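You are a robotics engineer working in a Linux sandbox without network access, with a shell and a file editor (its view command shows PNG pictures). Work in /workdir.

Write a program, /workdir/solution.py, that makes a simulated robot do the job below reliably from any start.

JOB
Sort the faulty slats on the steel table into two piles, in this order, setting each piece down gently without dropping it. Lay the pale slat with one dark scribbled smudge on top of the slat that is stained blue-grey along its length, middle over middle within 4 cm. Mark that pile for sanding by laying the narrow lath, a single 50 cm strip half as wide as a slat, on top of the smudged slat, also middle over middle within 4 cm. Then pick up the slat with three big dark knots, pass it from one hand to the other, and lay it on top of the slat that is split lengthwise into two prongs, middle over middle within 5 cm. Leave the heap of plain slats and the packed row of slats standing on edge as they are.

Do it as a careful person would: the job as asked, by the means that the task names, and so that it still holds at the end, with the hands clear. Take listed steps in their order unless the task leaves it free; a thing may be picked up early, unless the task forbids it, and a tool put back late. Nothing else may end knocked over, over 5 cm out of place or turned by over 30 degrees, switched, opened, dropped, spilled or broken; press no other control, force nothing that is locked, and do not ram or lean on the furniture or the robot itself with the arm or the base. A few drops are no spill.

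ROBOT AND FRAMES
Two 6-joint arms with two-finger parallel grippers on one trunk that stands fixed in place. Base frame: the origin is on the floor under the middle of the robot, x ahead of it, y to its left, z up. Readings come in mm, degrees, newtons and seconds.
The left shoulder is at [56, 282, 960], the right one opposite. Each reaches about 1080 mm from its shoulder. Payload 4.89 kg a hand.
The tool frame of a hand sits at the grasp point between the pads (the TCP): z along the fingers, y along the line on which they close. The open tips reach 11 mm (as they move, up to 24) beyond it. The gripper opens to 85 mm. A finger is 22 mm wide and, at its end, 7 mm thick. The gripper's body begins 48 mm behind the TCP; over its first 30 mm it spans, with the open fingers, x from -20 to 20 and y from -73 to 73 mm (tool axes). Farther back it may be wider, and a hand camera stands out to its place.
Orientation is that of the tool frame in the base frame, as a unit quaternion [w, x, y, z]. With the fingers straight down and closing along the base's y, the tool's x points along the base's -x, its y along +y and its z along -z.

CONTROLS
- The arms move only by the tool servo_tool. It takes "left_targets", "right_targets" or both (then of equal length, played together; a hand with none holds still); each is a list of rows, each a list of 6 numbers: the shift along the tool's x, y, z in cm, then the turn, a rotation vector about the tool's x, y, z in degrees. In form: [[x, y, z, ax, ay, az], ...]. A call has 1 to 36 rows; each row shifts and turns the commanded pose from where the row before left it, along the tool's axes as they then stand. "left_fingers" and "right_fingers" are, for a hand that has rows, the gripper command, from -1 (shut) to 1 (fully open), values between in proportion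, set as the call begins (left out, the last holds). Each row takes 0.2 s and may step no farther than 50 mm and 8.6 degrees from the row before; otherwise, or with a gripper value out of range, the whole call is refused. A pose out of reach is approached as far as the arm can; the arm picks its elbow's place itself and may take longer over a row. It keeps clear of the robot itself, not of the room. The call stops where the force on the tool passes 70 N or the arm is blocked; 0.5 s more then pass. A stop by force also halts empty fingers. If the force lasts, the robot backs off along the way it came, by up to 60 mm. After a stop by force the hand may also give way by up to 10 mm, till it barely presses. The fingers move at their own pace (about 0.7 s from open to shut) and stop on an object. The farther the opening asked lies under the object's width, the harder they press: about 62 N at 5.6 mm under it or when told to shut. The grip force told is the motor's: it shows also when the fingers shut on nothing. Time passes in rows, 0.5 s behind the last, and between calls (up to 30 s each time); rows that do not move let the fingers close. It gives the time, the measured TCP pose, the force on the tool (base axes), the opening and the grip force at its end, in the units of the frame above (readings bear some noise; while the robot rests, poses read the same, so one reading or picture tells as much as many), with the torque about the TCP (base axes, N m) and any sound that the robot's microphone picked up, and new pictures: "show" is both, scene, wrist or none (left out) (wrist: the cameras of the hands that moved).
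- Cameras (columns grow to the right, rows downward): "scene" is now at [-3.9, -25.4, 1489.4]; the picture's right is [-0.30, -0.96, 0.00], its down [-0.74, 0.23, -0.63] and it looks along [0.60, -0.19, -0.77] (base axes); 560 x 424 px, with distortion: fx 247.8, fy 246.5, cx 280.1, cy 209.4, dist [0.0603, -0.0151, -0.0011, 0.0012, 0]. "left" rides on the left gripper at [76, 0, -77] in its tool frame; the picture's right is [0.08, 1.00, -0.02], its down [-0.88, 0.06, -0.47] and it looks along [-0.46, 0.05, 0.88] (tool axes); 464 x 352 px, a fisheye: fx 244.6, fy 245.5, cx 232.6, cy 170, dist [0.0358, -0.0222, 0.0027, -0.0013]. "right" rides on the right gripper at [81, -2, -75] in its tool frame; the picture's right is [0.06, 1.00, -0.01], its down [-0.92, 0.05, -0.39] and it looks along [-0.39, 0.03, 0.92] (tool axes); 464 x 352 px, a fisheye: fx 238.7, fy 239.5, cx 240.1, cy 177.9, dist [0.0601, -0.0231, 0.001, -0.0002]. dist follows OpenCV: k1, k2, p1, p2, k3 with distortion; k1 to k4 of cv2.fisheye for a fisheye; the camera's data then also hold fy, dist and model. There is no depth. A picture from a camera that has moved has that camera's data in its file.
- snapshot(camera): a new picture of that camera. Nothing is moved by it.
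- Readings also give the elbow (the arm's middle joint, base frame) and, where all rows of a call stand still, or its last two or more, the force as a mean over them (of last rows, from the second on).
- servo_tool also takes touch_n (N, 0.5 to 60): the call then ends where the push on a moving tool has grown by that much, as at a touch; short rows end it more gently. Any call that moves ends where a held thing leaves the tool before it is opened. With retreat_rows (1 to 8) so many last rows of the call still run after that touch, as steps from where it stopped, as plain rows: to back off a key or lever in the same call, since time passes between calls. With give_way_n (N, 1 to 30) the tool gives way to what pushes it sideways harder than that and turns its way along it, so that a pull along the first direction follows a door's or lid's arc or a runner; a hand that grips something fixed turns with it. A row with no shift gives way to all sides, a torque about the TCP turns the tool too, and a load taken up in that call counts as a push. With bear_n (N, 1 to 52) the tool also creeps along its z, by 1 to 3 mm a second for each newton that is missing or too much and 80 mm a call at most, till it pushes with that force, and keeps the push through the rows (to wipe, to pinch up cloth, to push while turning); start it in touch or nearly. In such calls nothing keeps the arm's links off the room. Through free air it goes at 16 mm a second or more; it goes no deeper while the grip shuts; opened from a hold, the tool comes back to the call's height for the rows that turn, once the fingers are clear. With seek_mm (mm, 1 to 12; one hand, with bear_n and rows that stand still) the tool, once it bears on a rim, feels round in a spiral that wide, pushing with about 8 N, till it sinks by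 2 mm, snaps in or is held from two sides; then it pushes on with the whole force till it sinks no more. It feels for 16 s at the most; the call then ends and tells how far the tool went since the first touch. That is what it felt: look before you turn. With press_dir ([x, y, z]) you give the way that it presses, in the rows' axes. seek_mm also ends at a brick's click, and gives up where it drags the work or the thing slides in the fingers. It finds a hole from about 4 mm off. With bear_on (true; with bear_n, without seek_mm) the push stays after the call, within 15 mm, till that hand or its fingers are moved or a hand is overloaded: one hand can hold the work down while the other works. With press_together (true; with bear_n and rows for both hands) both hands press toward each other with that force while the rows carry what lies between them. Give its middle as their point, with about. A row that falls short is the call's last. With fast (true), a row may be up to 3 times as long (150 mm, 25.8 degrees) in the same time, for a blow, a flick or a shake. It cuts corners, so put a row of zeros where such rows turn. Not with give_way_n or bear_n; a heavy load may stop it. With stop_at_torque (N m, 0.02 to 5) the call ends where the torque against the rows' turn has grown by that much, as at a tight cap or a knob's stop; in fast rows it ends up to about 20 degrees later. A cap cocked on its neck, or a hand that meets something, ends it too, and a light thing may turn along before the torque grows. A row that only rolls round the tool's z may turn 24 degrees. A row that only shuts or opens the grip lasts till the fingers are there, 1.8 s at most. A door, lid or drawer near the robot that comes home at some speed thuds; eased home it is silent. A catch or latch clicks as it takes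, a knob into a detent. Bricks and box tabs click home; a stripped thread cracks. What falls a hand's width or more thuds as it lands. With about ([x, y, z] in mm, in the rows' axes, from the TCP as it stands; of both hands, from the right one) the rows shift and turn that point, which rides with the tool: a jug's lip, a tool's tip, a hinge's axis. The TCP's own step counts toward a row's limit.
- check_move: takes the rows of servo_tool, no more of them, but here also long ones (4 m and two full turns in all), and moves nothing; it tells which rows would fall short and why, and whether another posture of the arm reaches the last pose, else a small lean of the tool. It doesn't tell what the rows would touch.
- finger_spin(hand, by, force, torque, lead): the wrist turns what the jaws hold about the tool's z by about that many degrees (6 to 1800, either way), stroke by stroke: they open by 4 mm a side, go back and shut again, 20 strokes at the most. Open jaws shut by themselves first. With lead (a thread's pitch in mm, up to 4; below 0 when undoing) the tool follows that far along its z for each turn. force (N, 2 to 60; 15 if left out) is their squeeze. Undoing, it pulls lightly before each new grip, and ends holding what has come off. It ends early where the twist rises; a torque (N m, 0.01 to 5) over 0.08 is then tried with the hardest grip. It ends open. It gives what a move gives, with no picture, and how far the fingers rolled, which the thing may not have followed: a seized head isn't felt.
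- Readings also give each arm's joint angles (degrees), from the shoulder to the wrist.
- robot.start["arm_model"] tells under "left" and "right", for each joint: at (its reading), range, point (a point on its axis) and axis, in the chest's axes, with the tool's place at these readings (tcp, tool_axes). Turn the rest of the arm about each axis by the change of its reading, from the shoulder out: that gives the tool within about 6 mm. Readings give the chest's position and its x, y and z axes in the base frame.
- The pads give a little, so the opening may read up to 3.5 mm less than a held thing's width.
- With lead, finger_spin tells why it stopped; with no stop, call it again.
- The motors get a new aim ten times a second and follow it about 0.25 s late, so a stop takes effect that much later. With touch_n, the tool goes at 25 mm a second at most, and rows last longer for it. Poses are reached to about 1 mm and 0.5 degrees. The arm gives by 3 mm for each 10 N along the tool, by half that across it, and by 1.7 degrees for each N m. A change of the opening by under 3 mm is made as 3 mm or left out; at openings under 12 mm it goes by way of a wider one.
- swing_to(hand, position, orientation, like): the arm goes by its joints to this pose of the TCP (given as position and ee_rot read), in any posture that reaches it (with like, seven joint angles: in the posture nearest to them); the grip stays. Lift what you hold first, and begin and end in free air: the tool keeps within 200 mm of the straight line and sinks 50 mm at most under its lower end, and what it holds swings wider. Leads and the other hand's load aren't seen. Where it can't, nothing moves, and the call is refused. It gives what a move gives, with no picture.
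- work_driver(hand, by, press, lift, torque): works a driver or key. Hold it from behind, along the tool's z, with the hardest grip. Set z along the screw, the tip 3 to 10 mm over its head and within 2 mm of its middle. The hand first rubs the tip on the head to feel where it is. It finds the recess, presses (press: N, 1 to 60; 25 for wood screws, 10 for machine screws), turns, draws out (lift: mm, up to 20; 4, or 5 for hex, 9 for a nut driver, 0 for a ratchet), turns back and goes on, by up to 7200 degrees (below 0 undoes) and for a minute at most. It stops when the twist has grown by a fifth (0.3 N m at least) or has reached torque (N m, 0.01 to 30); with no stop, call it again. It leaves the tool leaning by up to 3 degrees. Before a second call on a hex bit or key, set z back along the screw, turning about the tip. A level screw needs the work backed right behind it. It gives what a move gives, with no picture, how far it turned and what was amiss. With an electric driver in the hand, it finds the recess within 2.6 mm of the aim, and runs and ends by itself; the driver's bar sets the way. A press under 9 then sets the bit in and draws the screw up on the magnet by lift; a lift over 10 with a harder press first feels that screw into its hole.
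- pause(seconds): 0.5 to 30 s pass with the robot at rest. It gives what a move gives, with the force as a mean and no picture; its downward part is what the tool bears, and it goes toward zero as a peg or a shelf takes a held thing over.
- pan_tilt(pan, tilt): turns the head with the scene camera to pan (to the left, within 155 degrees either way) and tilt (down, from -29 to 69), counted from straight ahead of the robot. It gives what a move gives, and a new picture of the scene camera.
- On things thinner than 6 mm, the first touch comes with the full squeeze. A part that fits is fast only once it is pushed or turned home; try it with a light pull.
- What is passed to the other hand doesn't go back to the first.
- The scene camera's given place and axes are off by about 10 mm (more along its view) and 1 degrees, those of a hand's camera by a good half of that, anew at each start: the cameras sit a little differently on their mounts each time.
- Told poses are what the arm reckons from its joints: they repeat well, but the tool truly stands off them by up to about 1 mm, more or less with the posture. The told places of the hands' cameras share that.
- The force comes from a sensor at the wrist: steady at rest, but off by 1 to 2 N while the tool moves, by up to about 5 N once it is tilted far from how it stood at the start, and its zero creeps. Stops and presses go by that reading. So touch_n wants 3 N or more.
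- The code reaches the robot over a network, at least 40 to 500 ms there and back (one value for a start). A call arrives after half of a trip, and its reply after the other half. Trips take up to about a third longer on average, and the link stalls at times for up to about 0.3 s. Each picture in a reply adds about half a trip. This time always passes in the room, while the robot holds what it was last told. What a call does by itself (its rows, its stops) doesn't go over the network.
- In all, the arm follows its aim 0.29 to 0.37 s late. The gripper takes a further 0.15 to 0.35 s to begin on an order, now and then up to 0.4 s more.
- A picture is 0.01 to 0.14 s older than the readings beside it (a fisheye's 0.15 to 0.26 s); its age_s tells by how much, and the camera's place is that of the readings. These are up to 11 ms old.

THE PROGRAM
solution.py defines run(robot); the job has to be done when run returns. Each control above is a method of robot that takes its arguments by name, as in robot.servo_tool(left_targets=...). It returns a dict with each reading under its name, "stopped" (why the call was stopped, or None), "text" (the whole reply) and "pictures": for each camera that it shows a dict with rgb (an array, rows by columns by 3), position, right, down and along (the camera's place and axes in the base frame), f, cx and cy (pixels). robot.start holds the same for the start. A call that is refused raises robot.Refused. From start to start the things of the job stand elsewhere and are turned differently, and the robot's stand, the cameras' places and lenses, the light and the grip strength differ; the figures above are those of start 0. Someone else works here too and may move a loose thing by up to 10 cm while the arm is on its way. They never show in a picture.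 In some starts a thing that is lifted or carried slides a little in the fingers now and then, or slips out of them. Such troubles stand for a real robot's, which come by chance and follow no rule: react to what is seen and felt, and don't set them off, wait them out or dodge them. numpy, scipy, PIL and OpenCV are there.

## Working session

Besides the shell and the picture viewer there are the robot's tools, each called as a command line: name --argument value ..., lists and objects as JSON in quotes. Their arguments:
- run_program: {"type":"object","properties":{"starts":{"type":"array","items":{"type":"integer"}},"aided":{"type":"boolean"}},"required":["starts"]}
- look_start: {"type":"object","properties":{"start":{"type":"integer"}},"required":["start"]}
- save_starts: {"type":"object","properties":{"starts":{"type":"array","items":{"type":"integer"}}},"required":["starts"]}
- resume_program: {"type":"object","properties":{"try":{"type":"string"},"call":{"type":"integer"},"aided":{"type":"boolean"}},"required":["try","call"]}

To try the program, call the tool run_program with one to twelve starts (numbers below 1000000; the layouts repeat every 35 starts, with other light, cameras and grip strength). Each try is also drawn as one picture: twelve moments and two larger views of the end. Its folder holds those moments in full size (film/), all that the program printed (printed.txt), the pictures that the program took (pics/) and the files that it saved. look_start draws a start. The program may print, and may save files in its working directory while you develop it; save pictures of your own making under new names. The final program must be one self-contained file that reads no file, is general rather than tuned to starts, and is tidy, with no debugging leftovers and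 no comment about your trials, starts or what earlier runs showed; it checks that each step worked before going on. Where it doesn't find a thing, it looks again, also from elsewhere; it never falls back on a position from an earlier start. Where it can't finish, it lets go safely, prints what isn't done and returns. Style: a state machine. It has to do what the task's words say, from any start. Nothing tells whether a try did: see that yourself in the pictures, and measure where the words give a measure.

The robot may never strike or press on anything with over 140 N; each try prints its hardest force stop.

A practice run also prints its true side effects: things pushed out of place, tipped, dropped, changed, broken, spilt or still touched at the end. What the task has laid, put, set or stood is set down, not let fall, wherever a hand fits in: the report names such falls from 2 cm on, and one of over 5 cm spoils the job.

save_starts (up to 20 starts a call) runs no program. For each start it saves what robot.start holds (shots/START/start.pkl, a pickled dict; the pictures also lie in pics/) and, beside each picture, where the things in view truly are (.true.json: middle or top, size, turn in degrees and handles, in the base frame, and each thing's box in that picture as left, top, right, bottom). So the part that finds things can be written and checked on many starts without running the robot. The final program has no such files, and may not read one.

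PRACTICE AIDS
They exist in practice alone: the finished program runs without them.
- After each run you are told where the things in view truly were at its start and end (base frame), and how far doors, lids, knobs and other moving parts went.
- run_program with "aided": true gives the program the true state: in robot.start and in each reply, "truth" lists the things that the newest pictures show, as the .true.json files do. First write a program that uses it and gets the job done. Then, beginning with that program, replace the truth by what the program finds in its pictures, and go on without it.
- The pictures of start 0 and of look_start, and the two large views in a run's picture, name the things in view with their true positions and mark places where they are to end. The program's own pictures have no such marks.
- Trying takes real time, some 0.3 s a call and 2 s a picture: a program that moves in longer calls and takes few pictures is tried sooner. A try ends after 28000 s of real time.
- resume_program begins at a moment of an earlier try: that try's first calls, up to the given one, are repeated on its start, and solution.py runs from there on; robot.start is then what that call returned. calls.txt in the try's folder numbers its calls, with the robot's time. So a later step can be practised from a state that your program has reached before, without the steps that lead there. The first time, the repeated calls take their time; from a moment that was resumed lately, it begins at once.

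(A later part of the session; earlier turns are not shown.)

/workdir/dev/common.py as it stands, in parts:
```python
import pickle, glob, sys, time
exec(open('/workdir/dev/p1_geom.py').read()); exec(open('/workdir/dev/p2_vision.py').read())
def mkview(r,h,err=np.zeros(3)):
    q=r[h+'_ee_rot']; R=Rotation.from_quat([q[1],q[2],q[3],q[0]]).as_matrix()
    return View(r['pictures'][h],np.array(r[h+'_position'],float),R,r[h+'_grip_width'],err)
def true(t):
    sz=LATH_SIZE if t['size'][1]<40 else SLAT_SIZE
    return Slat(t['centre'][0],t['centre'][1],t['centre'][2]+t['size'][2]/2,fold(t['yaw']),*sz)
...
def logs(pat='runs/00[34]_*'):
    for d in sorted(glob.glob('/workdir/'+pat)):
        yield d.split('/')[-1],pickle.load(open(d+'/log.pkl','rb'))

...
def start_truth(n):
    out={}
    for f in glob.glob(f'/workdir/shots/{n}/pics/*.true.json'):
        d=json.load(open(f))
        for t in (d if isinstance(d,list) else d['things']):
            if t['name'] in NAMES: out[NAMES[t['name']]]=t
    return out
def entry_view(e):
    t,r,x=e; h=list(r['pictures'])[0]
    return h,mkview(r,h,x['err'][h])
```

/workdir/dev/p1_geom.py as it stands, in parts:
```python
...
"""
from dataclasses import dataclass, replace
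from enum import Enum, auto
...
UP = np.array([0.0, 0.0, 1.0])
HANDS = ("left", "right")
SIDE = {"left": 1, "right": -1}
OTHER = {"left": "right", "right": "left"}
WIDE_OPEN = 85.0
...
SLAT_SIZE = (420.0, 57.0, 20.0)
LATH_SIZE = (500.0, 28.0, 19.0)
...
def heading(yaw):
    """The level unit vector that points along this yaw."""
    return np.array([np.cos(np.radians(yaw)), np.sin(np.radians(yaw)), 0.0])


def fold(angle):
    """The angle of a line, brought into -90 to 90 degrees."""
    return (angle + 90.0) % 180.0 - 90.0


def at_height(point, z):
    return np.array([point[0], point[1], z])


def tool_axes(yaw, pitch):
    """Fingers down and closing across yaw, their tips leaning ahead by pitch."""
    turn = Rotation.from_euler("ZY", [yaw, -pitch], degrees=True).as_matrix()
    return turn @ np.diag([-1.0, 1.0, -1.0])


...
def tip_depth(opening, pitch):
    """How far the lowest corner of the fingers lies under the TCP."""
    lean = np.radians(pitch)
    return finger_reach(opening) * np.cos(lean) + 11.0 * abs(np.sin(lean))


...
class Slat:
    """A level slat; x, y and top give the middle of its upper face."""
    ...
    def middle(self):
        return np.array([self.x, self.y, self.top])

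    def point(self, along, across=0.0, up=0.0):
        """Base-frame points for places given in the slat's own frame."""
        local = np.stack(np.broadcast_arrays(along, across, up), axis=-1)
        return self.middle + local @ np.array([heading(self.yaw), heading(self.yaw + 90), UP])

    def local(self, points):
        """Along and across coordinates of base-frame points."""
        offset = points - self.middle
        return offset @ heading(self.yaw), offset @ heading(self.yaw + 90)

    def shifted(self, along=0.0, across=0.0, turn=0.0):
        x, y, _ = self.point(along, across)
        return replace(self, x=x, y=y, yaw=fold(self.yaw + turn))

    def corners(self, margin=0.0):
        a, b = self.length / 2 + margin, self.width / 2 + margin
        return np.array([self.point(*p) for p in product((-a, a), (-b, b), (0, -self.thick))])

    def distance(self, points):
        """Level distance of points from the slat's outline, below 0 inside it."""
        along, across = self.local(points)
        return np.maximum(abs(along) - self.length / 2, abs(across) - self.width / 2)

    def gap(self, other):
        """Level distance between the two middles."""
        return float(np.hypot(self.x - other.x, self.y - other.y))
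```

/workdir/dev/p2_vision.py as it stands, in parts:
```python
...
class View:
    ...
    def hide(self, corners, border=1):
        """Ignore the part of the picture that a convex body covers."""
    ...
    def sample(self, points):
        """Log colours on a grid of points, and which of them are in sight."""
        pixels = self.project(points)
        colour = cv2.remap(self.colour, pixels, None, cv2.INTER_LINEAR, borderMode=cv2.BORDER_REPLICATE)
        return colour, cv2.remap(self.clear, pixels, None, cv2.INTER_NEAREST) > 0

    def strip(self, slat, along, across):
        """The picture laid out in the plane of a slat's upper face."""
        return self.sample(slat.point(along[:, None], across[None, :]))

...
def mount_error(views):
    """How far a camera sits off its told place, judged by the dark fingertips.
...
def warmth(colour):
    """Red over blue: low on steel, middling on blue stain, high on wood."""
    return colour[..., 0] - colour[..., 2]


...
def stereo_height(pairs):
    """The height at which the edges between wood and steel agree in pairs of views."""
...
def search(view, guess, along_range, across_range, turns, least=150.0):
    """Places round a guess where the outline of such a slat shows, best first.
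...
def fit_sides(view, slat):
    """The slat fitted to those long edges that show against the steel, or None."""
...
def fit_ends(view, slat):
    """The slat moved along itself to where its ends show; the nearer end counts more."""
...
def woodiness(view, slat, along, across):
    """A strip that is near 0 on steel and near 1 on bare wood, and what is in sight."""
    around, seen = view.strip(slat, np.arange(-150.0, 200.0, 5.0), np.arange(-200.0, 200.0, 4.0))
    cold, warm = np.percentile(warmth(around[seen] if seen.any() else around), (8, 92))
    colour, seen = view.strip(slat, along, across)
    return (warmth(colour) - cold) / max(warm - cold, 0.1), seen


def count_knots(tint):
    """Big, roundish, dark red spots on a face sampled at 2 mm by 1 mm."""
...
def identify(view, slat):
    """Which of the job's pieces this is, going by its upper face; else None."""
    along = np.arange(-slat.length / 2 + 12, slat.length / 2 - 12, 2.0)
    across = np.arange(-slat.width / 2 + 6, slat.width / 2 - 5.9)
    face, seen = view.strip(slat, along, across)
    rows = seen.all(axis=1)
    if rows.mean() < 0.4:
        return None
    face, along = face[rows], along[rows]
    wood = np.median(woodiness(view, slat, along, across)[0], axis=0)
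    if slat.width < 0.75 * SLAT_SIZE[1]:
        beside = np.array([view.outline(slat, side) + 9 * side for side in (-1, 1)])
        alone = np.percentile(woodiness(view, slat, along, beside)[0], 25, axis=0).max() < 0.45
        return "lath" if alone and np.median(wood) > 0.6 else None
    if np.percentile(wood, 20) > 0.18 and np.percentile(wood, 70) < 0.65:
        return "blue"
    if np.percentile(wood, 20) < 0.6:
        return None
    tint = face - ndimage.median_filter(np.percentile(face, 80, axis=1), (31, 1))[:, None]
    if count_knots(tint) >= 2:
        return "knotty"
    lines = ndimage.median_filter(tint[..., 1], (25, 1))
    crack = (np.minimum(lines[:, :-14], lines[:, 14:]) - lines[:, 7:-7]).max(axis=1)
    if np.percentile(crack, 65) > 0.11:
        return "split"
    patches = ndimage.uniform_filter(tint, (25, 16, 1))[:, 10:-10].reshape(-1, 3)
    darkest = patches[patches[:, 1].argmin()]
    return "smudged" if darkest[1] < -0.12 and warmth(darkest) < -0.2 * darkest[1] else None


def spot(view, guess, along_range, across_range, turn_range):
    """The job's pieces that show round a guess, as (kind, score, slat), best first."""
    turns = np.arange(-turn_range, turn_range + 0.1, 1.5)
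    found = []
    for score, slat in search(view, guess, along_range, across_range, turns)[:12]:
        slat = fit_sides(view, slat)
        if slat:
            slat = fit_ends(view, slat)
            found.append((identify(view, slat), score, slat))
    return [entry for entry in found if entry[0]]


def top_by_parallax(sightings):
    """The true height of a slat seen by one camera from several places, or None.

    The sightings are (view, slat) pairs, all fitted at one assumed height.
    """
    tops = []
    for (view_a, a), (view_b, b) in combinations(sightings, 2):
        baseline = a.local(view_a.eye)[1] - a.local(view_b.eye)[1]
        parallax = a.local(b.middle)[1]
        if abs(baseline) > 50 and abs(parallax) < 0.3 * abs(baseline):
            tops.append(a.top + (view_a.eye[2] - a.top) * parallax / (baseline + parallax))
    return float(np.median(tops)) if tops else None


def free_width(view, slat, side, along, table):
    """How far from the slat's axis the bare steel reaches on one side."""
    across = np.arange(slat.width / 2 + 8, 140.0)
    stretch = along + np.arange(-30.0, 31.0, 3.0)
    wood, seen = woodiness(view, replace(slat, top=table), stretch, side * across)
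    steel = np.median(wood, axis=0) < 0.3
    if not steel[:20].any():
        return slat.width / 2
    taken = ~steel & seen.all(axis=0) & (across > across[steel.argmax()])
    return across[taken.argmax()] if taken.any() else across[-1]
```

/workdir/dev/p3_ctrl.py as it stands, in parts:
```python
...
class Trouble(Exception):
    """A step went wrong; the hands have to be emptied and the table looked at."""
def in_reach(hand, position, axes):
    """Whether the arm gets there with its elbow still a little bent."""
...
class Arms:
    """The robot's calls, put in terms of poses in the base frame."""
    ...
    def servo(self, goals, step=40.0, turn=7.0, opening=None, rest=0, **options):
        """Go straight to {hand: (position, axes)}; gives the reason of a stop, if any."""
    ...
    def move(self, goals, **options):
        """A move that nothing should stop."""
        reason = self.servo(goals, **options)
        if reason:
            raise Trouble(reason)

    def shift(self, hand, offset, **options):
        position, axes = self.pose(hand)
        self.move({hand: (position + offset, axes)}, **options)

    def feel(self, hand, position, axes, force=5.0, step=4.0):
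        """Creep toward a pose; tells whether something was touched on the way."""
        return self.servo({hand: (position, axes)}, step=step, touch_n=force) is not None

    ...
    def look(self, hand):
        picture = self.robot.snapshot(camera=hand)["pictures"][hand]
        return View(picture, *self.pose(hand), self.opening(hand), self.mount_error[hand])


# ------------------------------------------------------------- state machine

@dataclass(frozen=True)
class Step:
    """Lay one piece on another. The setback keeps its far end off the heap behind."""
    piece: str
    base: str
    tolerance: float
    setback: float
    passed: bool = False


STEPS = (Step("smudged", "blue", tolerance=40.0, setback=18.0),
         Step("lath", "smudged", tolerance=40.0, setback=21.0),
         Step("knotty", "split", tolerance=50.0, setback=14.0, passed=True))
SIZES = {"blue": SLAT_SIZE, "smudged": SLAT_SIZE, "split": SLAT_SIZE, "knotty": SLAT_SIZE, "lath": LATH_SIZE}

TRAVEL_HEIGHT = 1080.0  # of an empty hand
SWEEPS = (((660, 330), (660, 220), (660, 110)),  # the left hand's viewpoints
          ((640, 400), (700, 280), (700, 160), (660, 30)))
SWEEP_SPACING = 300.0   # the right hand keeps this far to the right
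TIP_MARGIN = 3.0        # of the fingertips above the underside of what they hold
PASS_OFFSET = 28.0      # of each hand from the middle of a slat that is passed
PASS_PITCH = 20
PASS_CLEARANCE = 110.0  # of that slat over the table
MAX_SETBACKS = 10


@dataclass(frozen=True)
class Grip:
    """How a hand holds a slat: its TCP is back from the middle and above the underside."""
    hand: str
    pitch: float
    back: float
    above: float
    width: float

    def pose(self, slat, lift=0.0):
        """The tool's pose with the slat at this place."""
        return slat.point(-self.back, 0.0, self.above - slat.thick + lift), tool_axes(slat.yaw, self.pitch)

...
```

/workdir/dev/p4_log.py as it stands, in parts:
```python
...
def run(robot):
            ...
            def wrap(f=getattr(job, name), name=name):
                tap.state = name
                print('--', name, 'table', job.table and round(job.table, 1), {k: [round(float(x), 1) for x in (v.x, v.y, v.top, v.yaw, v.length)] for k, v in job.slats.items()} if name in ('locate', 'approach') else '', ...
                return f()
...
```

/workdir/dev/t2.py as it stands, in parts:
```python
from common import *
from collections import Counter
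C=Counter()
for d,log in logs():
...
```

```bash
cd /workdir/dev; nproc; cat > t6.py <<'E'
from common import *
from multiprocessing import Pool
def one(d):
    log=pickle.load(open(d+'/log.pkl','rb')); name=d.split('/')[-1]
    n=int(name.split('start')[1]); T=start_truth(n); table=T['blue']['foot_top_z'][0]
    err=log[-1][2]['err']
    V={h:[mkview(r,h,err[h]) for t,r,x in log[:6] if h in r['pictures']] for h in HANDS}
    st=stereo_height([p for h in HANDS for p in zip(V[h],V[h][1:])])-5
    good={};bad=[];S={}
    for v,size in product(V['left']+V['right'],(SLAT_SIZE,LATH_SIZE)):
        g=Slat(v.position[0]+180,v.position[1],st+size[2],0.,*size)
        for k,sc,s in spot(v,g,150,170,24):
            if s.gap(true(T[k]))<40: good.setdefault(k,[]).append(sc); S.setdefault(k,[]).append((v,s))
            else: bad.append(f'{k}:{sc:.0f}@{min(T,key=lambda q:s.gap(true(T[q])))}{min(s.gap(true(T[q])) for q in T):.0f}')
    par=np.median([(top_by_parallax(S[k]) or S[k][0][1].top)-S[k][0][1].top for k in S])
    return f'{name} st {st-table:.0f} par {st+par-table:.0f} '+' '.join(f'{k[:2]}{len(good.get(k,[]))}:{max(good.get(k,[0])):.0f}' for k in sorted(T))+' | '+' '.join(bad)
if __name__=='__main__':
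    with Pool(4) as p:
        for l in p.map(one,sorted(glob.glob('/workdir/'+sys.argv[1]))): print(l)
E
time python3 t6.py 'runs/00[568]_*'
cat > t7.py <<'E'
from common import *
for name,log in logs(sys.argv[1]):
    out=[]
    for e in log:
        t,r,x=e
        if 'approach' not in t: continue
        h,v=entry_view(e)
        if v.opening<80: continue
        k=t.split()[-1]; p=Slat(**x['slats'][k])
        f=[(nm,sc,s) for nm,sc,s in spot(v,p,120,130,30) if nm==k]
        out.append(f'{k} '+(f'{f[0][1]:.0f} {np.round(p.local(f[0][2].middle),1)} {f[0][2].yaw-p.yaw:.1f}' if f else 'NONE'))
    print(name,*out,sep=' | ')
E
python3 t7.py 'runs/008*'
```

```text
2
005_start13 st 6 par 11 bl2:760 kn3:797 la3:899 sm4:833 sp4:839 | split:356@blue163 smudged:528@knotty202
005_start15 st 9 par 2 bl3:743 kn3:857 la4:906 sm4:836 sp3:865 | split:462@blue151 lath:183@blue28 smudged:487@knotty219
006_start14 st 10 par 8 bl3:744 kn2:838 la4:848 sm4:843 sp3:851 | split:426@blue67 split:356@blue144 split:179@blue129 lath:198@blue309 split:305@blue102 split:259@blue167
006_start16 st 5 par 2 bl3:778 kn3:843 la5:919 sm4:856 sp3:848 | split:459@blue152 split:163@blue197 smudged:464@knotty207
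006_start17 st 6 par 0 bl3:756 kn3:819 la4:891 sm4:834 sp4:835 | split:479@blue159 split:304@blue194 smudged:425@knotty201
006_start18 st 4 par -2 bl3:753 kn3:838 la4:891 sm3:848 sp5:828 | split:401@blue86 split:213@blue143 smudged:422@knotty218
006_start19 st 7 par 3 bl3:696 kn3:805 la4:855 sm3:807 sp3:819 | split:311@blue91 lath:202@blue114 smudged:453@blue138 lath:186@blue129 lath:196@blue162 smudged:442@knotty209
006_start35 st 4 par 1 bl4:789 kn2:846 la4:892 sm4:858 sp3:877 | split:288@blue130 split:240@blue163 blue:190@blue237 split:426@blue151 split:216@blue257 split:216@blue112 knotty:341@blue151
006_start36 st 4 par 0 bl4:722 kn1:806 la3:846 sm3:820 sp2:821 | blue:175@blue121 split:455@blue145 split:359@blue187 split:188@blue168 knotty:408@blue151 lath:280@blue36
006_start37 st 8 par 1 bl4:758 kn2:838 la4:894 sm4:850 sp3:837 | split:254@blue88 split:357@blue157
008_start38 st 5 par 4 bl3:761 kn2:793 la4:866 sm4:835 sp3:817 | split:339@blue201 split:432@blue146 split:177@blue222 lath:214@blue58
008_start39 st 8 par -3 bl4:781 kn2:878 la4:916 sm4:860 sp3:884 | split:462@blue146 split:316@blue110
008_start40 st 6 par 3 bl3:756 kn1:801 la4:857 sm4:823 sp2:825 | split:368@blue147
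008_start41 st 5 par 2 bl4:740 kn2:810 la3:852 sm3:799 sp3:812 | split:174@blue236 split:402@blue154 split:224@blue111 lath:194@blue129
008_start42 st 7 par 4 bl4:746 kn2:828 la3:862 sm4:817 sp3:830 | split:304@blue135 split:244@blue149 smudged:284@knotty200
008_start43 st 6 par -0 bl4:788 kn2:843 la3:904 sm3:849 sp4:849 | split:393@blue142 split:226@blue163 lath:169@blue191 split:242@blue153 lath:339@blue57 smudged:328@knotty213 smudged:248@knotty194
008_start44 st 7 par 2 bl3:755 kn3:793 la4:886 sm3:801 sp4:807 | split:462@blue99 smudged:467@knotty194
008_start45 st 6 par 2 bl3:760 kn3:826 la4:947 sm4:860 sp4:880 | split:411@blue162 smudged:548@knotty194
008_start38 | smudged 683 [-6.  1.] -0.0 | smudged 693 [-1.   0.9] -0.0 | lath 685 [-7.   0.9] -0.1 | knotty 664 [ 0.  -0.4] -0.1
008_start39 | smudged 818 [8.  0.1] -0.1 | lath 848 [ 2.  -0.3] -0.0 | knotty 716 [9.  4.1] -0.4
008_start40 | smudged 696 [-4.  1.] -0.1 | smudged 704 [0.  1.2] -0.1 | lath 685 [-5.   1.1] -0.2 | knotty 659 [-6.  -0.1] 0.1
008_start41 | smudged 690 [-3.   2.9] -0.1 | lath 728 [-3.   2.8] -0.0 | knotty 665 [-4. -0.] 0.1
008_start42 | smudged 689 [-6.   1.7] -0.0 | smudged 692 [1.  1.1] -0.0 | lath 742 [-4.   1.5] -0.0 | knotty 678 [-3.   0.9] 0.2
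008_start43 | smudged 800 [-1.  -1.1] -0.1 | lath 840 [-4.  -0.9] 0.0 | knotty 683 [-7.   0.6] -0.0
008_start44 | smudged 690 [-4.  -0.3] -0.0 | lath 770 [-3.  -0.4] -0.1 | knotty 640 [-1.  -0.5] 0.0
008_start45 | smudged 725 [-3.   1.4] -0.0 | lath 800 [-5.   1.6] 0.0 | knotty 687 [-3.  -0.3] 0.1
real	0m24.823s
user	0m43.558s
sys	0m1.754s
```

```bash
cd /workdir/dev; cat > t8.py <<'E'
from common import *
def held(v,g,size):
    yaw=np.degrees(np.arctan2(v.axes[1,1],v.axes[0,1]))-90
    m=v.position+g['back']*heading(yaw)
    return Slat(m[0],m[1],m[2]-g['above']+size[2],yaw,*size)
def marks(v,s,dz=0,tilt=0,du=0,mode=0):
    u,w=np.meshgrid(np.arange(-120.,100.,2.),np.arange(-s.width/2+7,s.width/2-7),indexing='ij')
    c,seen=v.sample(s.point(u+du,w,dz+np.tan(np.radians(tilt))*(u+28)))
    f=[c[...,1],c[...,0]-c[...,1],warmth(c)][mode]
    return (ndimage.gaussian_filter(f,2)-ndimage.gaussian_filter(f,8))*seen
def cor(a,b): return (a*b).sum()/np.sqrt((a*a).sum()*(b*b).sum())
for name,log in logs(sys.argv[1]):
    out=[]
    for k,t2 in (('smudged','set_down'),('lath','set_down'),('knotty','hand_over')):
        a=[e for e in log if e[0].endswith('grasp '+k)][-1]; b=[e for e in log if e[0].endswith(t2+' '+k)][0]
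        size=LATH_SIZE if k=='lath' else SLAT_SIZE
        va,vb=entry_view(a)[1],entry_view(b)[1]; sa,sb=held(va,a[2]['grip'],size),held(vb,a[2]['grip'],size)
        out.append(k[:2]+' '+' '.join(f'{cor(marks(va,sa,mode=m),marks(vb,sb,mode=m)):.2f}' for m in range(3)))
        if k!='lath': out.append(' '.join(f'{cor(marks(va,sa,mode=2),marks(vb,sb,mode=2,**kw)):.2f}' for kw in (dict(dz=3),dict(dz=8),dict(tilt=2),dict(tilt=6),dict(du=10))))
    print(name,*out,sep=' | ')
E
python3 t8.py 'runs/00[568]*'
```

```text
005_start13 | sm 0.96 0.83 0.84 | 0.75 0.35 0.74 0.50 0.42 | la 0.98 0.88 0.87 | kn 0.67 0.70 0.61 | 0.31 0.06 0.39 0.20 0.37
005_start15 | sm 0.97 0.87 0.86 | 0.86 0.75 0.86 0.85 0.56 | la 0.97 0.89 0.84 | kn 0.63 0.87 0.73 | 0.57 0.13 0.70 0.39 0.47
006_start14 | sm 0.98 0.92 0.91 | 0.87 0.68 0.90 0.86 0.55 | la 0.96 0.90 0.86 | kn 0.72 0.84 0.72 | 0.39 0.02 0.58 0.29 0.28
006_start16 | sm 0.97 0.85 0.78 | 0.77 0.66 0.78 0.76 0.49 | la 0.97 0.92 0.85 | kn 0.62 0.86 0.71 | 0.33 0.04 0.54 0.30 0.14
006_start17 | sm 0.98 0.87 0.85 | 0.85 0.73 0.85 0.83 0.58 | la 0.97 0.92 0.87 | kn 0.68 0.89 0.75 | 0.55 -0.06 0.60 0.38 0.41
006_start18 | sm 0.97 0.84 0.83 | 0.77 0.55 0.74 0.57 0.49 | la 0.97 0.89 0.86 | kn 0.77 0.91 0.80 | 0.47 0.04 0.63 0.38 0.29
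006_start19 | sm 0.98 0.90 0.90 | 0.88 0.51 0.83 0.38 0.59 | la 0.97 0.90 0.87 | kn 0.68 0.88 0.76 | 0.55 0.09 0.69 0.38 0.41
006_start35 | sm 0.97 0.86 0.87 | 0.87 0.75 0.87 0.85 0.55 | la 0.97 0.89 0.87 | kn 0.75 0.89 0.78 | 0.44 0.08 0.63 0.34 0.28
006_start36 | sm 0.95 0.85 0.88 | 0.89 0.75 0.89 0.88 0.69 | la 0.93 0.86 0.85 | kn 0.77 0.89 0.77 | 0.48 0.02 0.69 0.44 0.24
006_start37 | sm 0.97 0.87 0.84 | 0.82 0.58 0.84 0.67 0.52 | la 0.96 0.88 0.82 | kn 0.69 0.83 0.61 | 0.38 -0.04 0.55 0.28 0.20
008_start38 | sm 0.97 0.89 0.90 | 0.89 0.72 0.90 0.63 0.54 | la 0.97 0.90 0.88 | kn 0.69 0.88 0.73 | 0.39 0.09 0.53 0.25 0.32
008_start39 | sm 0.97 0.87 0.85 | 0.82 0.68 0.84 0.81 0.49 | la 0.97 0.90 0.83 | kn 0.70 0.91 0.78 | 0.52 0.12 0.62 0.27 0.45
008_start40 | sm 0.97 0.91 0.92 | 0.89 0.71 0.92 0.89 0.58 | la 0.96 0.93 0.91 | kn 0.71 0.91 0.80 | 0.59 0.09 0.63 0.36 0.49
008_start41 | sm 0.99 0.88 0.89 | 0.84 0.55 0.79 0.51 0.58 | la 0.97 0.93 0.90 | kn 0.71 0.90 0.79 | 0.49 0.11 0.63 0.34 0.36
008_start42 | sm 0.97 0.85 0.83 | 0.84 0.72 0.84 0.81 0.58 | la 0.98 0.91 0.87 | kn 0.77 0.91 0.78 | 0.55 0.11 0.64 0.31 0.40
008_start43 | sm 0.96 0.86 0.81 | 0.79 0.67 0.81 0.79 0.49 | la 0.97 0.88 0.83 | kn 0.71 0.91 0.82 | 0.72 0.20 0.77 0.43 0.49
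008_start44 | sm 0.96 0.79 0.77 | 0.77 0.64 0.77 0.74 0.52 | la 0.96 0.90 0.87 | kn 0.70 0.80 0.49 | 0.44 0.04 0.43 0.21 0.35
008_start45 | sm 0.96 0.80 0.79 | 0.79 0.68 0.80 0.78 0.51 | la 0.97 0.88 0.84 | kn 0.75 0.90 0.77 | 0.44 0.14 0.56 0.26 0.34
```

```bash
cd /workdir/dev; sed -i "s/marks(va,sa,mode=2),marks(vb,sb,mode=2,\*\*kw)/marks(va,sa,mode=1),marks(vb,sb,mode=1,**kw)/" t8.py; python3 t8.py 'runs/00[568]*' | sed 's/| sm.*| kn/ kn/'; grep -n "def top_by_parallax" -A2 p2_vision.py; wc -l p*.py
```

```text
005_start13  kn 0.67 0.70 0.61 | 0.37 0.08 0.46 0.26 0.40
005_start15  kn 0.63 0.87 0.73 | 0.71 0.24 0.82 0.47 0.59
006_start14  kn 0.72 0.84 0.72 | 0.50 0.11 0.69 0.37 0.39
006_start16  kn 0.62 0.86 0.71 | 0.48 0.17 0.66 0.38 0.28
006_start17  kn 0.68 0.89 0.75 | 0.67 0.02 0.76 0.55 0.46
006_start18  kn 0.77 0.91 0.80 | 0.63 0.17 0.76 0.50 0.41
006_start19  kn 0.68 0.88 0.76 | 0.66 0.16 0.80 0.46 0.50
006_start35  kn 0.75 0.89 0.78 | 0.59 0.19 0.75 0.42 0.42
006_start36  kn 0.77 0.89 0.77 | 0.62 0.15 0.80 0.53 0.37
006_start37  kn 0.69 0.83 0.61 | 0.59 0.10 0.75 0.41 0.42
008_start38  kn 0.69 0.88 0.73 | 0.58 0.22 0.71 0.40 0.48
008_start39  kn 0.70 0.91 0.78 | 0.65 0.24 0.76 0.38 0.56
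008_start40  kn 0.71 0.91 0.80 | 0.69 0.18 0.73 0.45 0.56
008_start41  kn 0.71 0.90 0.79 | 0.63 0.25 0.75 0.45 0.48
008_start42  kn 0.77 0.91 0.78 | 0.67 0.19 0.78 0.45 0.47
008_start43  kn 0.71 0.91 0.82 | 0.80 0.27 0.85 0.51 0.56
008_start44  kn 0.70 0.80 0.49 | 0.66 0.14 0.73 0.54 0.44
008_start45  kn 0.75 0.90 0.77 | 0.58 0.26 0.70 0.39 0.44
269:def top_by_parallax(sightings):
270-    """The true height of a slat seen by one camera from several places, or None.
271-
  114 p1_geom.py
  294 p2_vision.py
  407 p3_ctrl.py
   43 p4_log.py
  858 total
```

```bash
cd /workdir; cp dev/p3_ctrl.py dev/p3_old.py; python3 - <<'E'
p='dev/p1_geom.py'; s=open(p).read()
s=s.replace("from dataclasses import","from collections import Counter\nfrom dataclasses import")
s=s.replace('''        return replace(self, x=x, y=y, yaw=fold(self.yaw + turn))
''','''        return replace(self, x=x, y=y, yaw=self.yaw + turn)

    def facing(self, hand):
        """The same slat, its yaw pointing away from that hand's shoulder."""
        bearing = -25.0 * SIDE[hand]
        return replace(self, yaw=bearing + fold(self.yaw - bearing))
''')
open(p,'w').write(s)

p='dev/p2_vision.py'; s=open(p).read()
s=s.replace('''        alone = np.percentile(woodiness(view, slat, along, beside)[0], 25, axis=0).max() < 0.45
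''','''        alone = np.percentile(np.multiply(*woodiness(view, slat, along, beside)), 25, axis=0).max() < 0.45
''')
s=s.replace('''    if count_knots(tint) >= 2:
        return "knotty"
''','''    knots = count_knots(tint)
    if knots >= 2:
        return "knotty"
''')
s=s.replace('''    return "smudged" if darkest[1] < -0.12 and warmth(darkest) < -0.2 * darkest[1] else None
''','''    grey_patch = darkest[1] < -0.12 and warmth(darkest) < -0.2 * darkest[1]
    return "smudged" if grey_patch and not knots else None
''')
old=s[s.index("def spot("):s.index("def free_width")]
new='''def spot(view, guess, along_range, across_range, turn_range):
    """The job's pieces that show round a guess, as (kind, score, slat), best first."""
    turns = np.arange(-turn_range, turn_range + 0.1, 1.5)
    found = []
    for score, slat in search(view, guess, along_range, across_range, turns)[:12]:
        slat = fit_sides(view, slat)
        if slat:
            slat = fit_ends(view, slat)
            kind = identify(view, slat)
            # The lath bears no mark, so much of its outline has to show.
            if kind and (kind != "lath" or score > 0.8 * slat.length):
                found.append((kind, score, slat))
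    return found


def find(view, kind, known):
    """The piece of that kind at or near its known place, or None."""
    return next((slat for name, _, slat in spot(view, known, 120, 130, 30) if name == kind), None)


def find_overhang(view, lath):
    """The lath on its pile, going by the end that sticks out; or None."""
    reach = lath.length / 2 - 20
    found = search(view, replace(lath.shifted(-reach), length=40.0), 60, 24, [0.0], least=50.0)
    return found[0][1].shifted(reach) if found else None


def knot_pattern(view, slat):
    """The red marks on a held slat, as a unit vector: like patterns have a product near 1."""
    colour, seen = view.strip(slat, np.arange(-120.0, 100.0, 2.0), np.arange(7 - slat.width / 2, slat.width / 2 - 7))
    redness = colour[..., 0] - colour[..., 1]
    pattern = (ndimage.gaussian_filter(redness, 2) - ndimage.gaussian_filter(redness, 8)) * seen
    return pattern.ravel() / np.linalg.norm(pattern)


'''
s=s.replace(old,new); open(p,'w').write(s)

s=open('dev/p3_old.py').read()
head=s[:s.index("# ------------------------------------------------------------- state machine")]
body='''# ------------------------------------------------------------- state machine

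@dataclass(frozen=True)
class Step:
    """Lay one piece on another. The setback keeps its far end off the heap behind."""
    piece: str
    base: str
    tolerance: float
    setback: float
    passing: bool = False


STEPS = (Step("smudged", "blue", tolerance=40.0, setback=18.0),
         Step("lath", "smudged", tolerance=40.0, setback=21.0),
         Step("knotty", "split", tolerance=50.0, setback=14.0, passing=True))
NAMES = {"smudged": "the smudged slat", "blue": "the blue-stained slat", "lath": "the lath",
         "knotty": "the slat with three knots", "split": "the split slat"}
GIVER, TAKER = "right", "left"

TRAVEL_HEIGHT = 1080.0  # of an empty hand
# The left hand's viewpoints, and how far from straight ahead slats are sought.
SWEEPS = ((((660, 330), (660, 220), (660, 110)), 24),
          (((640, 400), (700, 280), (700, 160), (660, 30)), 90))
SWEEP_SPACING = 300.0   # the right hand keeps this far to the right
SURE_SCORE = 600.0      # of a piece whose outline shows nearly all round
TIP_MARGIN = 3.0        # of the fingertips above the underside of what they hold
GRIPPER_BULGE = 50.0    # room that the gripper needs on either side of what it holds
CLEARANCE = 25.0        # of a carried piece over its base
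PASS_CLEARANCE = 110.0  # over the table, of a slat that is turned to be passed
MAX_VISITS = 8          # of one state in one step


@dataclass(frozen=True)
class Grip:
    """How a hand holds a slat: its TCP is back from the middle and above the underside."""
    hand: str
    pitch: float
    back: float
    above: float
    width: float

    def pose(self, slat, lift=0.0):
        """The tool's pose with the slat at this place."""
        return slat.point(-self.back, 0.0, self.above - slat.thick + lift), tool_axes(slat.yaw, self.pitch)


def plan_grip(hand, places, passing=False):
    """The most central and upright grip that reaches all the places.

    For passing, the hand stays back and leans away, to leave room for the other.
    """
    width = places[0].width
    backs, least_pitch = ((28.0, 50.0, 70.0), 20) if passing else ((0.0, 25.0), 0)
    for back, pitch in product(backs, range(least_pitch, 46, 5)):
        grip = Grip(hand, pitch, back, tip_depth(width, pitch) + TIP_MARGIN, width)
        if all(in_reach(hand, *grip.pose(place, lift=100.0)) for place in places):
            return grip
    raise Trouble("the place is out of reach")


class State(Enum):
    SURVEY = auto()
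    INSPECT = auto()
    PLAN = auto()
    PULL_FREE = auto()
    APPROACH = auto()
    FEEL_TABLE = auto()
    GRASP = auto()
    HAND_OVER = auto()
    CARRY = auto()
    SET_DOWN = auto()
    RECOVER = auto()
    GIVE_UP = auto()
    FINISH = auto()
    END = auto()


class Sorter:
    """Each state is the method of its name, which returns the next state."""

    def __init__(self, robot):
        self.robot = robot
        self.arms = Arms(robot)
        self.todo = [*STEPS, STEPS[1]]  # the first pile gets another look at the end
        self.done = set()
        self.slats = {}                 # each piece where it was last seen or let go
        self.lost = set(NAMES)          # what the survey has to find
        self.table = None
        self.table_felt = False
        self.wall = None                # where something stands close beside the base
        self.target = None              # where the piece is to lie
        self.spare = None               # where it can be put down in case of trouble
        self.grip = None
        self.holding = False
        self.passed = False

    def run(self):
        state, visits = State.SURVEY, Counter()
        while state is not State.END:
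            visits[len(self.todo), state] += 1
            if self.todo and visits[len(self.todo), state] > MAX_VISITS:
                state = State.GIVE_UP
            try:
                state = getattr(self, state.name.lower())()
            except (Trouble, self.robot.Refused) as trouble:
                print(f"{state.name}: {trouble}")
                state = State.END if state in (State.GIVE_UP, State.FINISH) else State.RECOVER
        for step in STEPS:
            print(f"{'Done' if step in self.done else 'Not done'}: {NAMES[step.piece]} on {NAMES[step.base]}.")

    # What is known

    @property
    def step(self):
        return self.todo[0]

    @property
    def piece(self):
        return self.slats[self.step.piece]

    @piece.setter
    def piece(self, slat):
        """Note the piece's place; it lies on the table or on the pieces that it crosses."""
        axis = slat.point(np.linspace(-0.3, 0.3, 13) * slat.length)
        under = [other.top for other in self.others if other.distance(axis).min() < 0]
        self.slats[self.step.piece] = replace(slat, top=max(under, default=self.table) + slat.thick)

    @property
    def base(self):
        return self.slats[self.step.base]

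    @property
    def others(self):
        return [slat for kind, slat in self.slats.items() if kind != self.step.piece]

    @property
    def hand(self):
        """The hand that is to pick the piece up."""
        if self.step.passing:
            return TAKER if self.passed else GIVER
        return "left" if self.base.y > 0 else "right"

    @property
    def inward(self):
        """The side of the base on which most of the other pieces lie: 1 for left."""
        return 1 if sum(self.base.local(slat.middle)[1] for slat in self.slats.values()) > 0 else -1

    def piled(self, slat):
        return slat.top > self.table + 1.5 * slat.thick

    def finger_room(self, side):
        """The gap for a finger on one side of the piece, counted up to 60 mm."""
        edge = self.piece.point(np.array([-45.0, 15.0]), side * self.piece.width / 2)
        level = self.piece.top - self.piece.thick / 2
        return min([60.0] + [other.distance(edge).min() for other in self.others if other.top > level])

    def held(self):
        """Where the piece in the hand is now."""
        position, axes = self.arms.pose(self.grip.hand)
        yaw = np.degrees(np.arctan2(-axes[0, 1], axes[1, 1]))
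        x, y, z = position + self.grip.back * heading(yaw)
        return replace(self.piece, x=x, y=y, yaw=yaw, top=z - self.grip.above + self.piece.thick)

    def aim(self):
        """Set the target on the base, a little aside if the gripper needs the room."""
        aside = 0.0
        if self.wall is not None:
            lack = self.piece.width / 2 + GRIPPER_BULGE - abs(self.base.local(self.wall)[1])
            aside = self.inward * np.clip(lack, 0, 13)
        place = self.base.shifted(-self.step.setback, aside)
        self.target = replace(self.piece, x=place.x, y=place.y, yaw=place.yaw, top=place.top + self.piece.thick)

    # Looking

    def sweep(self, viewpoints):
        """Pictures of both hands from a row of places; the first row also sets the cameras right."""
        views, axes = {hand: [] for hand in HANDS}, tool_axes(0, -4)
        for x, y in viewpoints:
            self.arms.move({"left": (np.array([x, y, TRAVEL_HEIGHT]), axes),
                            "right": (np.array([x, y - SWEEP_SPACING, TRAVEL_HEIGHT]), axes)},
                           opening=WIDE_OPEN, rest=2)
            for hand in HANDS:
                views[hand].append(self.arms.look(hand))
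        if self.table is None:
            for hand in HANDS:
                self.arms.mount_error[hand] = mount_error(views[hand])
                for view in views[hand]:
                    view.eye += view.axes @ self.arms.mount_error[hand]
            pairs = [pair for row in views.values() for pair in zip(row, row[1:])]
            self.table = stereo_height(pairs) - SLAT_SIZE[2] / 2
        return views["left"] + views["right"]

    def view_of(self, hand, slat, aside=0.0):
        """A picture from above a slat's near end, with all of it between the fingers."""
        self.lift_clear(hand)
        for back in range(165, 400, 20):
            pose = slat.point(-back, aside, 240.0), tool_axes(slat.yaw, (back - 200) / 8)
            if in_reach(hand, *pose):
                break
        self.arms.move({hand: pose}, opening=WIDE_OPEN, rest=2)
        return self.arms.look(hand)

    def recognise(self, view, kind, known):
        """Find a piece in a view, be it on a pile, free, or close against another; or None."""
        found = find_overhang(view, known) if kind == "lath" and self.piled(known) else None
        found = found or find(view, kind, known)
        if found:
            return found
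        for name, other in self.slats.items():
            if name != kind:
                view.hide(other.corners(margin=1.0))
        return find(view, kind, replace(known, top=self.table + known.thick))

    def measure(self, kind):
        """Find a piece anew, following it if it was moved; gives the last view."""
        hand = GIVER if self.step.passing else self.hand
        self.park(OTHER[hand])
        for aside in (0, 0, 40, -40):
            known = self.slats[kind].facing(hand)
            view = self.view_of(hand, known, aside)
            found = self.recognise(view, kind, known)
            if found:
                self.slats[kind] = found
                if kind == self.step.piece:
                    self.piece = found
                if found.gap(known) < 25 and abs(self.slats[kind].top - found.top) < 5:
                    return view
        self.lost.add(kind)
        raise Trouble(f"{NAMES[kind]} isn't where it was")

    def sight_base(self, view):
        """Look past the held piece and follow the base if it was moved; tells if it shows."""
        view.hide(self.held().corners(margin=4.0))
        found = find(view, self.step.base, replace(self.base, thick=self.base.top - self.table))
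        if found and (found.gap(self.base) > 14 or abs(found.yaw - self.base.yaw) > 4):
            self.slats[self.step.base] = replace(found, thick=self.base.thick)
            self.aim()
        return found is not None

    # Handling

    def lift_clear(self, hand):
        """Raise an empty hand above all that stands on the table."""
        position, axes = self.arms.pose(hand)
        height = TRAVEL_HEIGHT if self.table is None else self.table + 170
        if position[2] < height - 10:
            self.arms.move({hand: (at_height(position, height), axes)}, step=25)

    def park(self, hand):
        home = np.array([560.0, 420.0 * SIDE[hand], TRAVEL_HEIGHT])
        if np.linalg.norm(self.arms.pose(hand)[0] - home) > 10:
            self.lift_clear(hand)
            self.arms.move({hand: (home, tool_axes(0, 0))})

    def check_hold(self):
        if abs(self.arms.opening(self.grip.hand) - self.grip.width) > 6:
            self.piece, self.holding = self.held(), False
            raise Trouble(f"{NAMES[self.step.piece]} has slipped out of the fingers")

    def carry_to(self, place, lift=0.0, step=20.0, **options):
        reason = self.arms.servo({self.grip.hand: self.grip.pose(place, lift)}, step=step, rest=2, **options)
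        self.check_hold()
        if reason:
            raise Trouble(reason)

    def let_go(self, hand):
        self.arms.grip(hand, self.arms.opening(hand) + 10)
        self.arms.shift(hand, 50 * UP, step=12)

    def put_down(self, place):
        """Lower the piece till it is borne, and only then let go."""
        self.carry_to(place, CLEARANCE, touch_n=10.0)
        borne = self.arms.feel(self.grip.hand, *self.grip.pose(place, -13), force=6.0, step=2.0)
        self.check_hold()
        if not borne:
            raise Trouble(f"nothing bears {NAMES[self.step.piece]}")
        self.piece, self.holding = place, False
        self.let_go(self.grip.hand)

    def empty_hands(self):
        """Draw back the free hands, then put down what is held and draw back that hand."""
        holder = self.grip.hand if self.holding else None
        for hand in sorted(HANDS, key=lambda hand: hand == holder):
            if hand == holder:
                self.check_hold()
                top = max(self.held().top, self.target.top + CLEARANCE)
                self.carry_to(replace(self.held(), top=top))
                self.carry_to(replace(self.spare, top=top))
                self.put_down(self.spare)
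            elif self.arms.pose(hand)[0][2] < TRAVEL_HEIGHT - 50:
                self.let_go(hand)
            self.park(hand)

    # States

    def survey(self):
        """Sweep both cameras over the table and find the pieces whose place isn't known."""
        for hand in HANDS:
            self.lift_clear(hand)
        scores, found = dict.fromkeys(self.lost, 0.0), {}
        for viewpoints, turn_range in SWEEPS:
            for view, size in product(self.sweep(viewpoints), (SLAT_SIZE, LATH_SIZE)):
                guess = Slat(view.position[0] + 180, view.position[1], self.table + size[2], 0.0, *size)
                for kind, score, slat in spot(view, guess, 150, 170, turn_range):
                    last = self.slats.get(kind, slat)
                    if score > scores.get(kind, np.inf) and (score > SURE_SCORE or slat.gap(last) < 250):
                        scores[kind], found[kind] = score, replace(slat, top=last.top)
            if min(scores.values()) > SURE_SCORE:
                break
        self.slats.update(found)
        self.lost -= set(found)
        if self.lost:
            print(f"Not found: {', '.join(NAMES[kind] for kind in sorted(self.lost))}.")
        return State.GIVE_UP if self.lost else State.INSPECT

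    def inspect(self):
        """See from above whether the piece lies squarely on its base, middle over middle."""
        step = self.step
        self.done.discard(step)
        self.measure(step.piece)
        piece, base = self.piece, self.base
        square = abs(base.local(piece.middle)[1]) < 19 and abs(fold(piece.yaw - base.yaw)) < 10
        if not square or piece.gap(base) > step.tolerance - 7 or (step.passing and not self.passed):
            return State.PLAN
        self.done.add(self.todo.pop(0))
        return State.INSPECT if self.todo else State.FINISH

    def plan(self):
        """Measure the base, unless the piece covers it, and choose the target and the grip."""
        self.piece = self.piece.facing(self.hand)
        if min(self.finger_room(-1), self.finger_room(1)) < 8:
            return State.PULL_FREE
        if self.piece.top < self.base.top + self.piece.thick / 2:
            view = self.measure(self.step.base)
            room = free_width(view, self.base, -self.inward, -self.step.setback, self.table)
            wall = self.base.point(-self.step.setback, -self.inward * room)
            self.wall = wall if self.piece.distance(wall) > 15 else None
        self.aim()
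        giving = self.step.passing and not self.passed
        self.grip = plan_grip(self.hand, [self.piece] if giving else [self.piece, self.target], self.step.passing)
        return State.APPROACH

    def pull_free(self):
        """With shut fingers pressed on its top, slide the piece away from a close neighbour."""
        arms, hand, piece = self.arms, self.hand, self.piece
        side = max((self.inward, -self.inward), key=self.finger_room)
        wide, narrow = self.finger_room(side), self.finger_room(-side)
        way = side * np.clip((wide - narrow) / 2, 8, max(8, 30 - narrow)) * heading(piece.yaw + 90)
        position, axes = plan_grip(hand, [piece]).pose(piece)
        self.park(OTHER[hand])
        self.lift_clear(hand)
        arms.move({hand: (position + 130 * UP, axes)}, opening=0.0, rest=3)
        if arms.feel(hand, position + 5 * UP, axes):
            arms.shift(hand, way, step=4, bear_n=15.0, press_dir=(-UP @ axes).tolist())
        arms.shift(hand, 50 * UP, step=12)
        return State.INSPECT

    def approach(self):
        """Come down over the piece, seeing that it is still there, and line the fingers up."""
        arms, grip, piece = self.arms, self.grip, self.piece
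        moved = Trouble(f"{NAMES[self.step.piece]} was moved")
        self.park(OTHER[grip.hand])
        arms.move({grip.hand: grip.pose(piece, 110)}, opening=WIDE_OPEN, rest=2)
        if self.piled(piece):
            # On a pile its edges hardly show, but the fingers have room to open wider.
            arms.move({grip.hand: grip.pose(piece, 45)}, step=15, opening=max(grip.width + 16, 60.0))
        else:
            seen = find(arms.look(grip.hand), self.step.piece, piece)
            if not seen or seen.gap(piece) > 25:
                raise moved
            arms.move({grip.hand: grip.pose(piece, 45)}, step=25, opening=grip.width + 13, rest=2)
            view = arms.look(grip.hand)
            found = search(view, piece, 0, 16, np.arange(-4.5, 4.6, 1.5))
            seen = fit_sides(view, found[0][1]) if found else None
            if not seen or seen.gap(piece) > 11 or abs(seen.yaw - piece.yaw) > 3:
                raise moved
            self.piece = seen
        arms.move({grip.hand: grip.pose(self.piece, 28)}, step=15)
        return State.GRASP if self.table_felt or self.piled(piece) else State.FEEL_TABLE

    def feel_table(self):
        """Touch the table beside the piece, and correct all heights by it."""
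        arms, grip = self.arms, self.grip
        if not arms.feel(grip.hand, *grip.pose(self.piece, -35)):
            raise Trouble("the fingers found no table")
        error = arms.pose(grip.hand)[0][2] - tip_depth(arms.opening(grip.hand), grip.pitch) - self.table
        if error > 12:
            return State.PULL_FREE
        self.table, self.table_felt = self.table + error, True
        self.slats = {kind: replace(slat, top=slat.top + error) for kind, slat in self.slats.items()}
        self.aim()
        arms.move({grip.hand: grip.pose(self.piece, 4)})
        return State.GRASP if abs(error) < 6 else State.INSPECT

    def grasp(self):
        """Close on the piece, check its width between the fingers, and lift it."""
        arms, grip = self.arms, self.grip
        if arms.feel(grip.hand, *grip.pose(self.piece)):
            return State.PULL_FREE
        width = arms.grip(grip.hand, 0.0)
        if not grip.width - 13 < width < grip.width + 7:
            self.table_felt = False
            raise Trouble(f"the fingers closed to {width:.0f} mm")
        self.grip, self.spare, self.holding = replace(grip, width=width), self.piece, True
        self.carry_to(self.piece, CLEARANCE, step=8.0)
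        return State.HAND_OVER if self.step.passing and not self.passed else State.CARRY

    def hand_over(self):
        """Turn the slat crosswise, so that the hands face each other, and pass it."""
        arms, width = self.arms, self.grip.width
        top = self.table + PASS_CLEARANCE + self.piece.thick
        offered = replace(self.target.shifted(-95), top=top, yaw=90.0, width=width)
        taken = replace(offered, yaw=-90.0)
        grip = plan_grip(TAKER, [taken, self.target], passing=True)
        pattern = knot_pattern(arms.look(GIVER), self.held())
        self.carry_to(replace(self.held(), top=top))
        self.carry_to(offered)
        if pattern @ knot_pattern(arms.look(GIVER), self.held()) < 0.35:
            raise Trouble("the slat has slid in the fingers")
        position, axes = grip.pose(taken)
        arms.move({TAKER: (position + [0, 60, 90], axes)}, opening=WIDE_OPEN)
        arms.move({TAKER: (position + 40 * UP, axes)}, step=25)
        bumped = arms.feel(TAKER, position, axes, force=6.0, step=5.0)
        self.check_hold()
        if bumped or abs(arms.grip(TAKER, 0.0) - width) > 4:
            raise Trouble("the taking hand has no hold on the slat")
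        self.grip, self.passed = grip, True
        self.spare = replace(self.target.shifted(0, 100 * self.inward), top=self.table + self.piece.thick)
        arms.grip(GIVER, WIDE_OPEN)
        arms.shift(GIVER, np.array([0, -60, 80]), step=20)
        self.check_hold()
        self.sight_base(self.view_of(GIVER, self.base, aside=-140.0))
        self.park(GIVER)
        return State.CARRY

    def carry(self):
        """Bring the piece to its base; a low way leads past places from which the base shows."""
        self.check_hold()
        if self.step.passing:
            top = self.table + PASS_CLEARANCE + self.piece.thick
            self.carry_to(replace(self.held(), top=top))
            self.carry_to(replace(self.target, top=top))
            return State.SET_DOWN
        self.carry_to(replace(self.held().shifted(-10), top=self.target.top + CLEARANCE))
        for aside in (110.0, 200.0):
            self.carry_to(self.target.shifted(-100, aside * self.inward), CLEARANCE)
            if self.sight_base(self.arms.look(self.grip.hand)):
                break
        return State.SET_DOWN

    def set_down(self):
        self.put_down(self.target)
        return State.INSPECT

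    def recover(self):
        """Empty the hands and go on from a fresh look."""
        self.empty_hands()
        return State.SURVEY if self.lost else State.INSPECT

    def give_up(self):
        """Let go, and leave out this step and all that depends on it or on a lost piece."""
        self.empty_hands()
        missing = self.lost or {self.step.piece}
        if {self.step.piece, self.step.base} & missing:
            missing = missing | {self.step.piece}
        self.todo = [step for step in self.todo if not {step.piece, step.base} & missing]
        self.lost = set()
        return State.INSPECT if self.todo else State.FINISH

    def finish(self):
        for hand in HANDS:
            self.park(hand)
        return State.END


def run(robot):
    Sorter(robot).run()
'''
open('dev/p3_ctrl.py','w').write(head+body)

p='dev/p4_log.py'; s=open(p).read()
s=s.replace("if name in ('locate', 'approach') else ''","if name in ('inspect', 'approach', 'set_down', 'finish') else ''").replace("(v.x, v.y, v.top, v.yaw, v.length)","(v.x, v.y, v.top, v.yaw)")
open(p,'w').write(s)
E
cat > dev/build.sh <<'E'
cd /workdir; cat dev/p1_geom.py dev/p2_vision.py dev/p3_ctrl.py "$@" > solution.py; python3 -c "import solution"; python3 -m pyflakes solution.py 2>/dev/null
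E
sh dev/build.sh dev/p4_log.py; cd dev; sed -i 's/-5$/-10/; /par=np.median/d; s/ par {st+par-table:.0f}//' t6.py; python3 t6.py 'runs/00[568]_*' | cut -c1-150
```

```text
005_start13 st 1 bl2:765 kn3:798 la3:900 sm4:830 sp4:830 | split:402@blue104 lath:502@split42
005_start15 st 4 bl3:765 kn3:858 la4:906 sm4:842 sp3:863 | split:480@blue151 lath:559@blue111
006_start14 st 5 bl3:770 kn2:852 la4:874 sm4:854 sp3:859 | split:423@blue61 split:378@blue143 split:177@blue129 split:289@blue96 split:250@blue170
006_start16 st 0 bl3:786 kn3:846 la4:925 sm4:846 sp3:837 | split:451@blue152
006_start17 st 1 bl3:765 kn3:820 la4:895 sm4:836 sp4:835 | split:493@blue159
006_start18 st -1 bl3:751 kn3:851 la3:902 sm3:850 sp4:852 | split:423@blue84 split:186@blue142
006_start19 st 2 bl3:727 kn3:811 la3:867 sm3:816 sp3:828 | split:301@blue94 smudged:468@blue142
006_start35 st -1 bl4:789 kn2:843 la4:894 sm4:857 sp3:885 | split:358@blue129 split:222@blue164 split:391@blue151 split:240@blue259 split:204@blue112 
006_start36 st -1 bl4:740 kn1:820 la3:869 sm3:827 sp2:841 | split:468@blue145 split:324@blue186
006_start37 st 3 bl4:759 kn2:844 la4:898 sm4:846 sp3:848 | split:365@blue159
008_start38 st 0 bl3:769 kn2:788 la4:862 sm4:837 sp3:811 | split:300@blue202 split:280@blue66 split:449@blue146 split:216@blue226 lath:495@split47
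008_start39 st 3 bl4:788 kn2:878 la4:919 sm4:865 sp3:877 | split:475@blue146 knotty:294@blue105
008_start40 st 1 bl3:764 kn1:813 la3:873 sm4:821 sp2:832 | split:389@blue146
008_start41 st 0 bl4:747 kn2:815 la3:856 sm3:803 sp3:824 | split:198@blue237 split:429@blue154 split:224@blue113
008_start42 st 2 bl4:753 kn2:830 la3:872 sm4:816 sp3:833 | split:336@blue134 split:222@blue149
008_start43 st 1 bl4:793 kn2:846 la3:915 sm3:852 sp4:854 | split:430@blue141 split:200@blue163 split:206@blue153 smudged:203@knotty196
008_start44 st 2 bl3:760 kn3:798 la4:893 sm3:805 sp4:802 | split:471@blue150
008_start45 st 1 bl3:767 kn3:846 la4:952 sm4:865 sp4:879 | split:440@blue163
```

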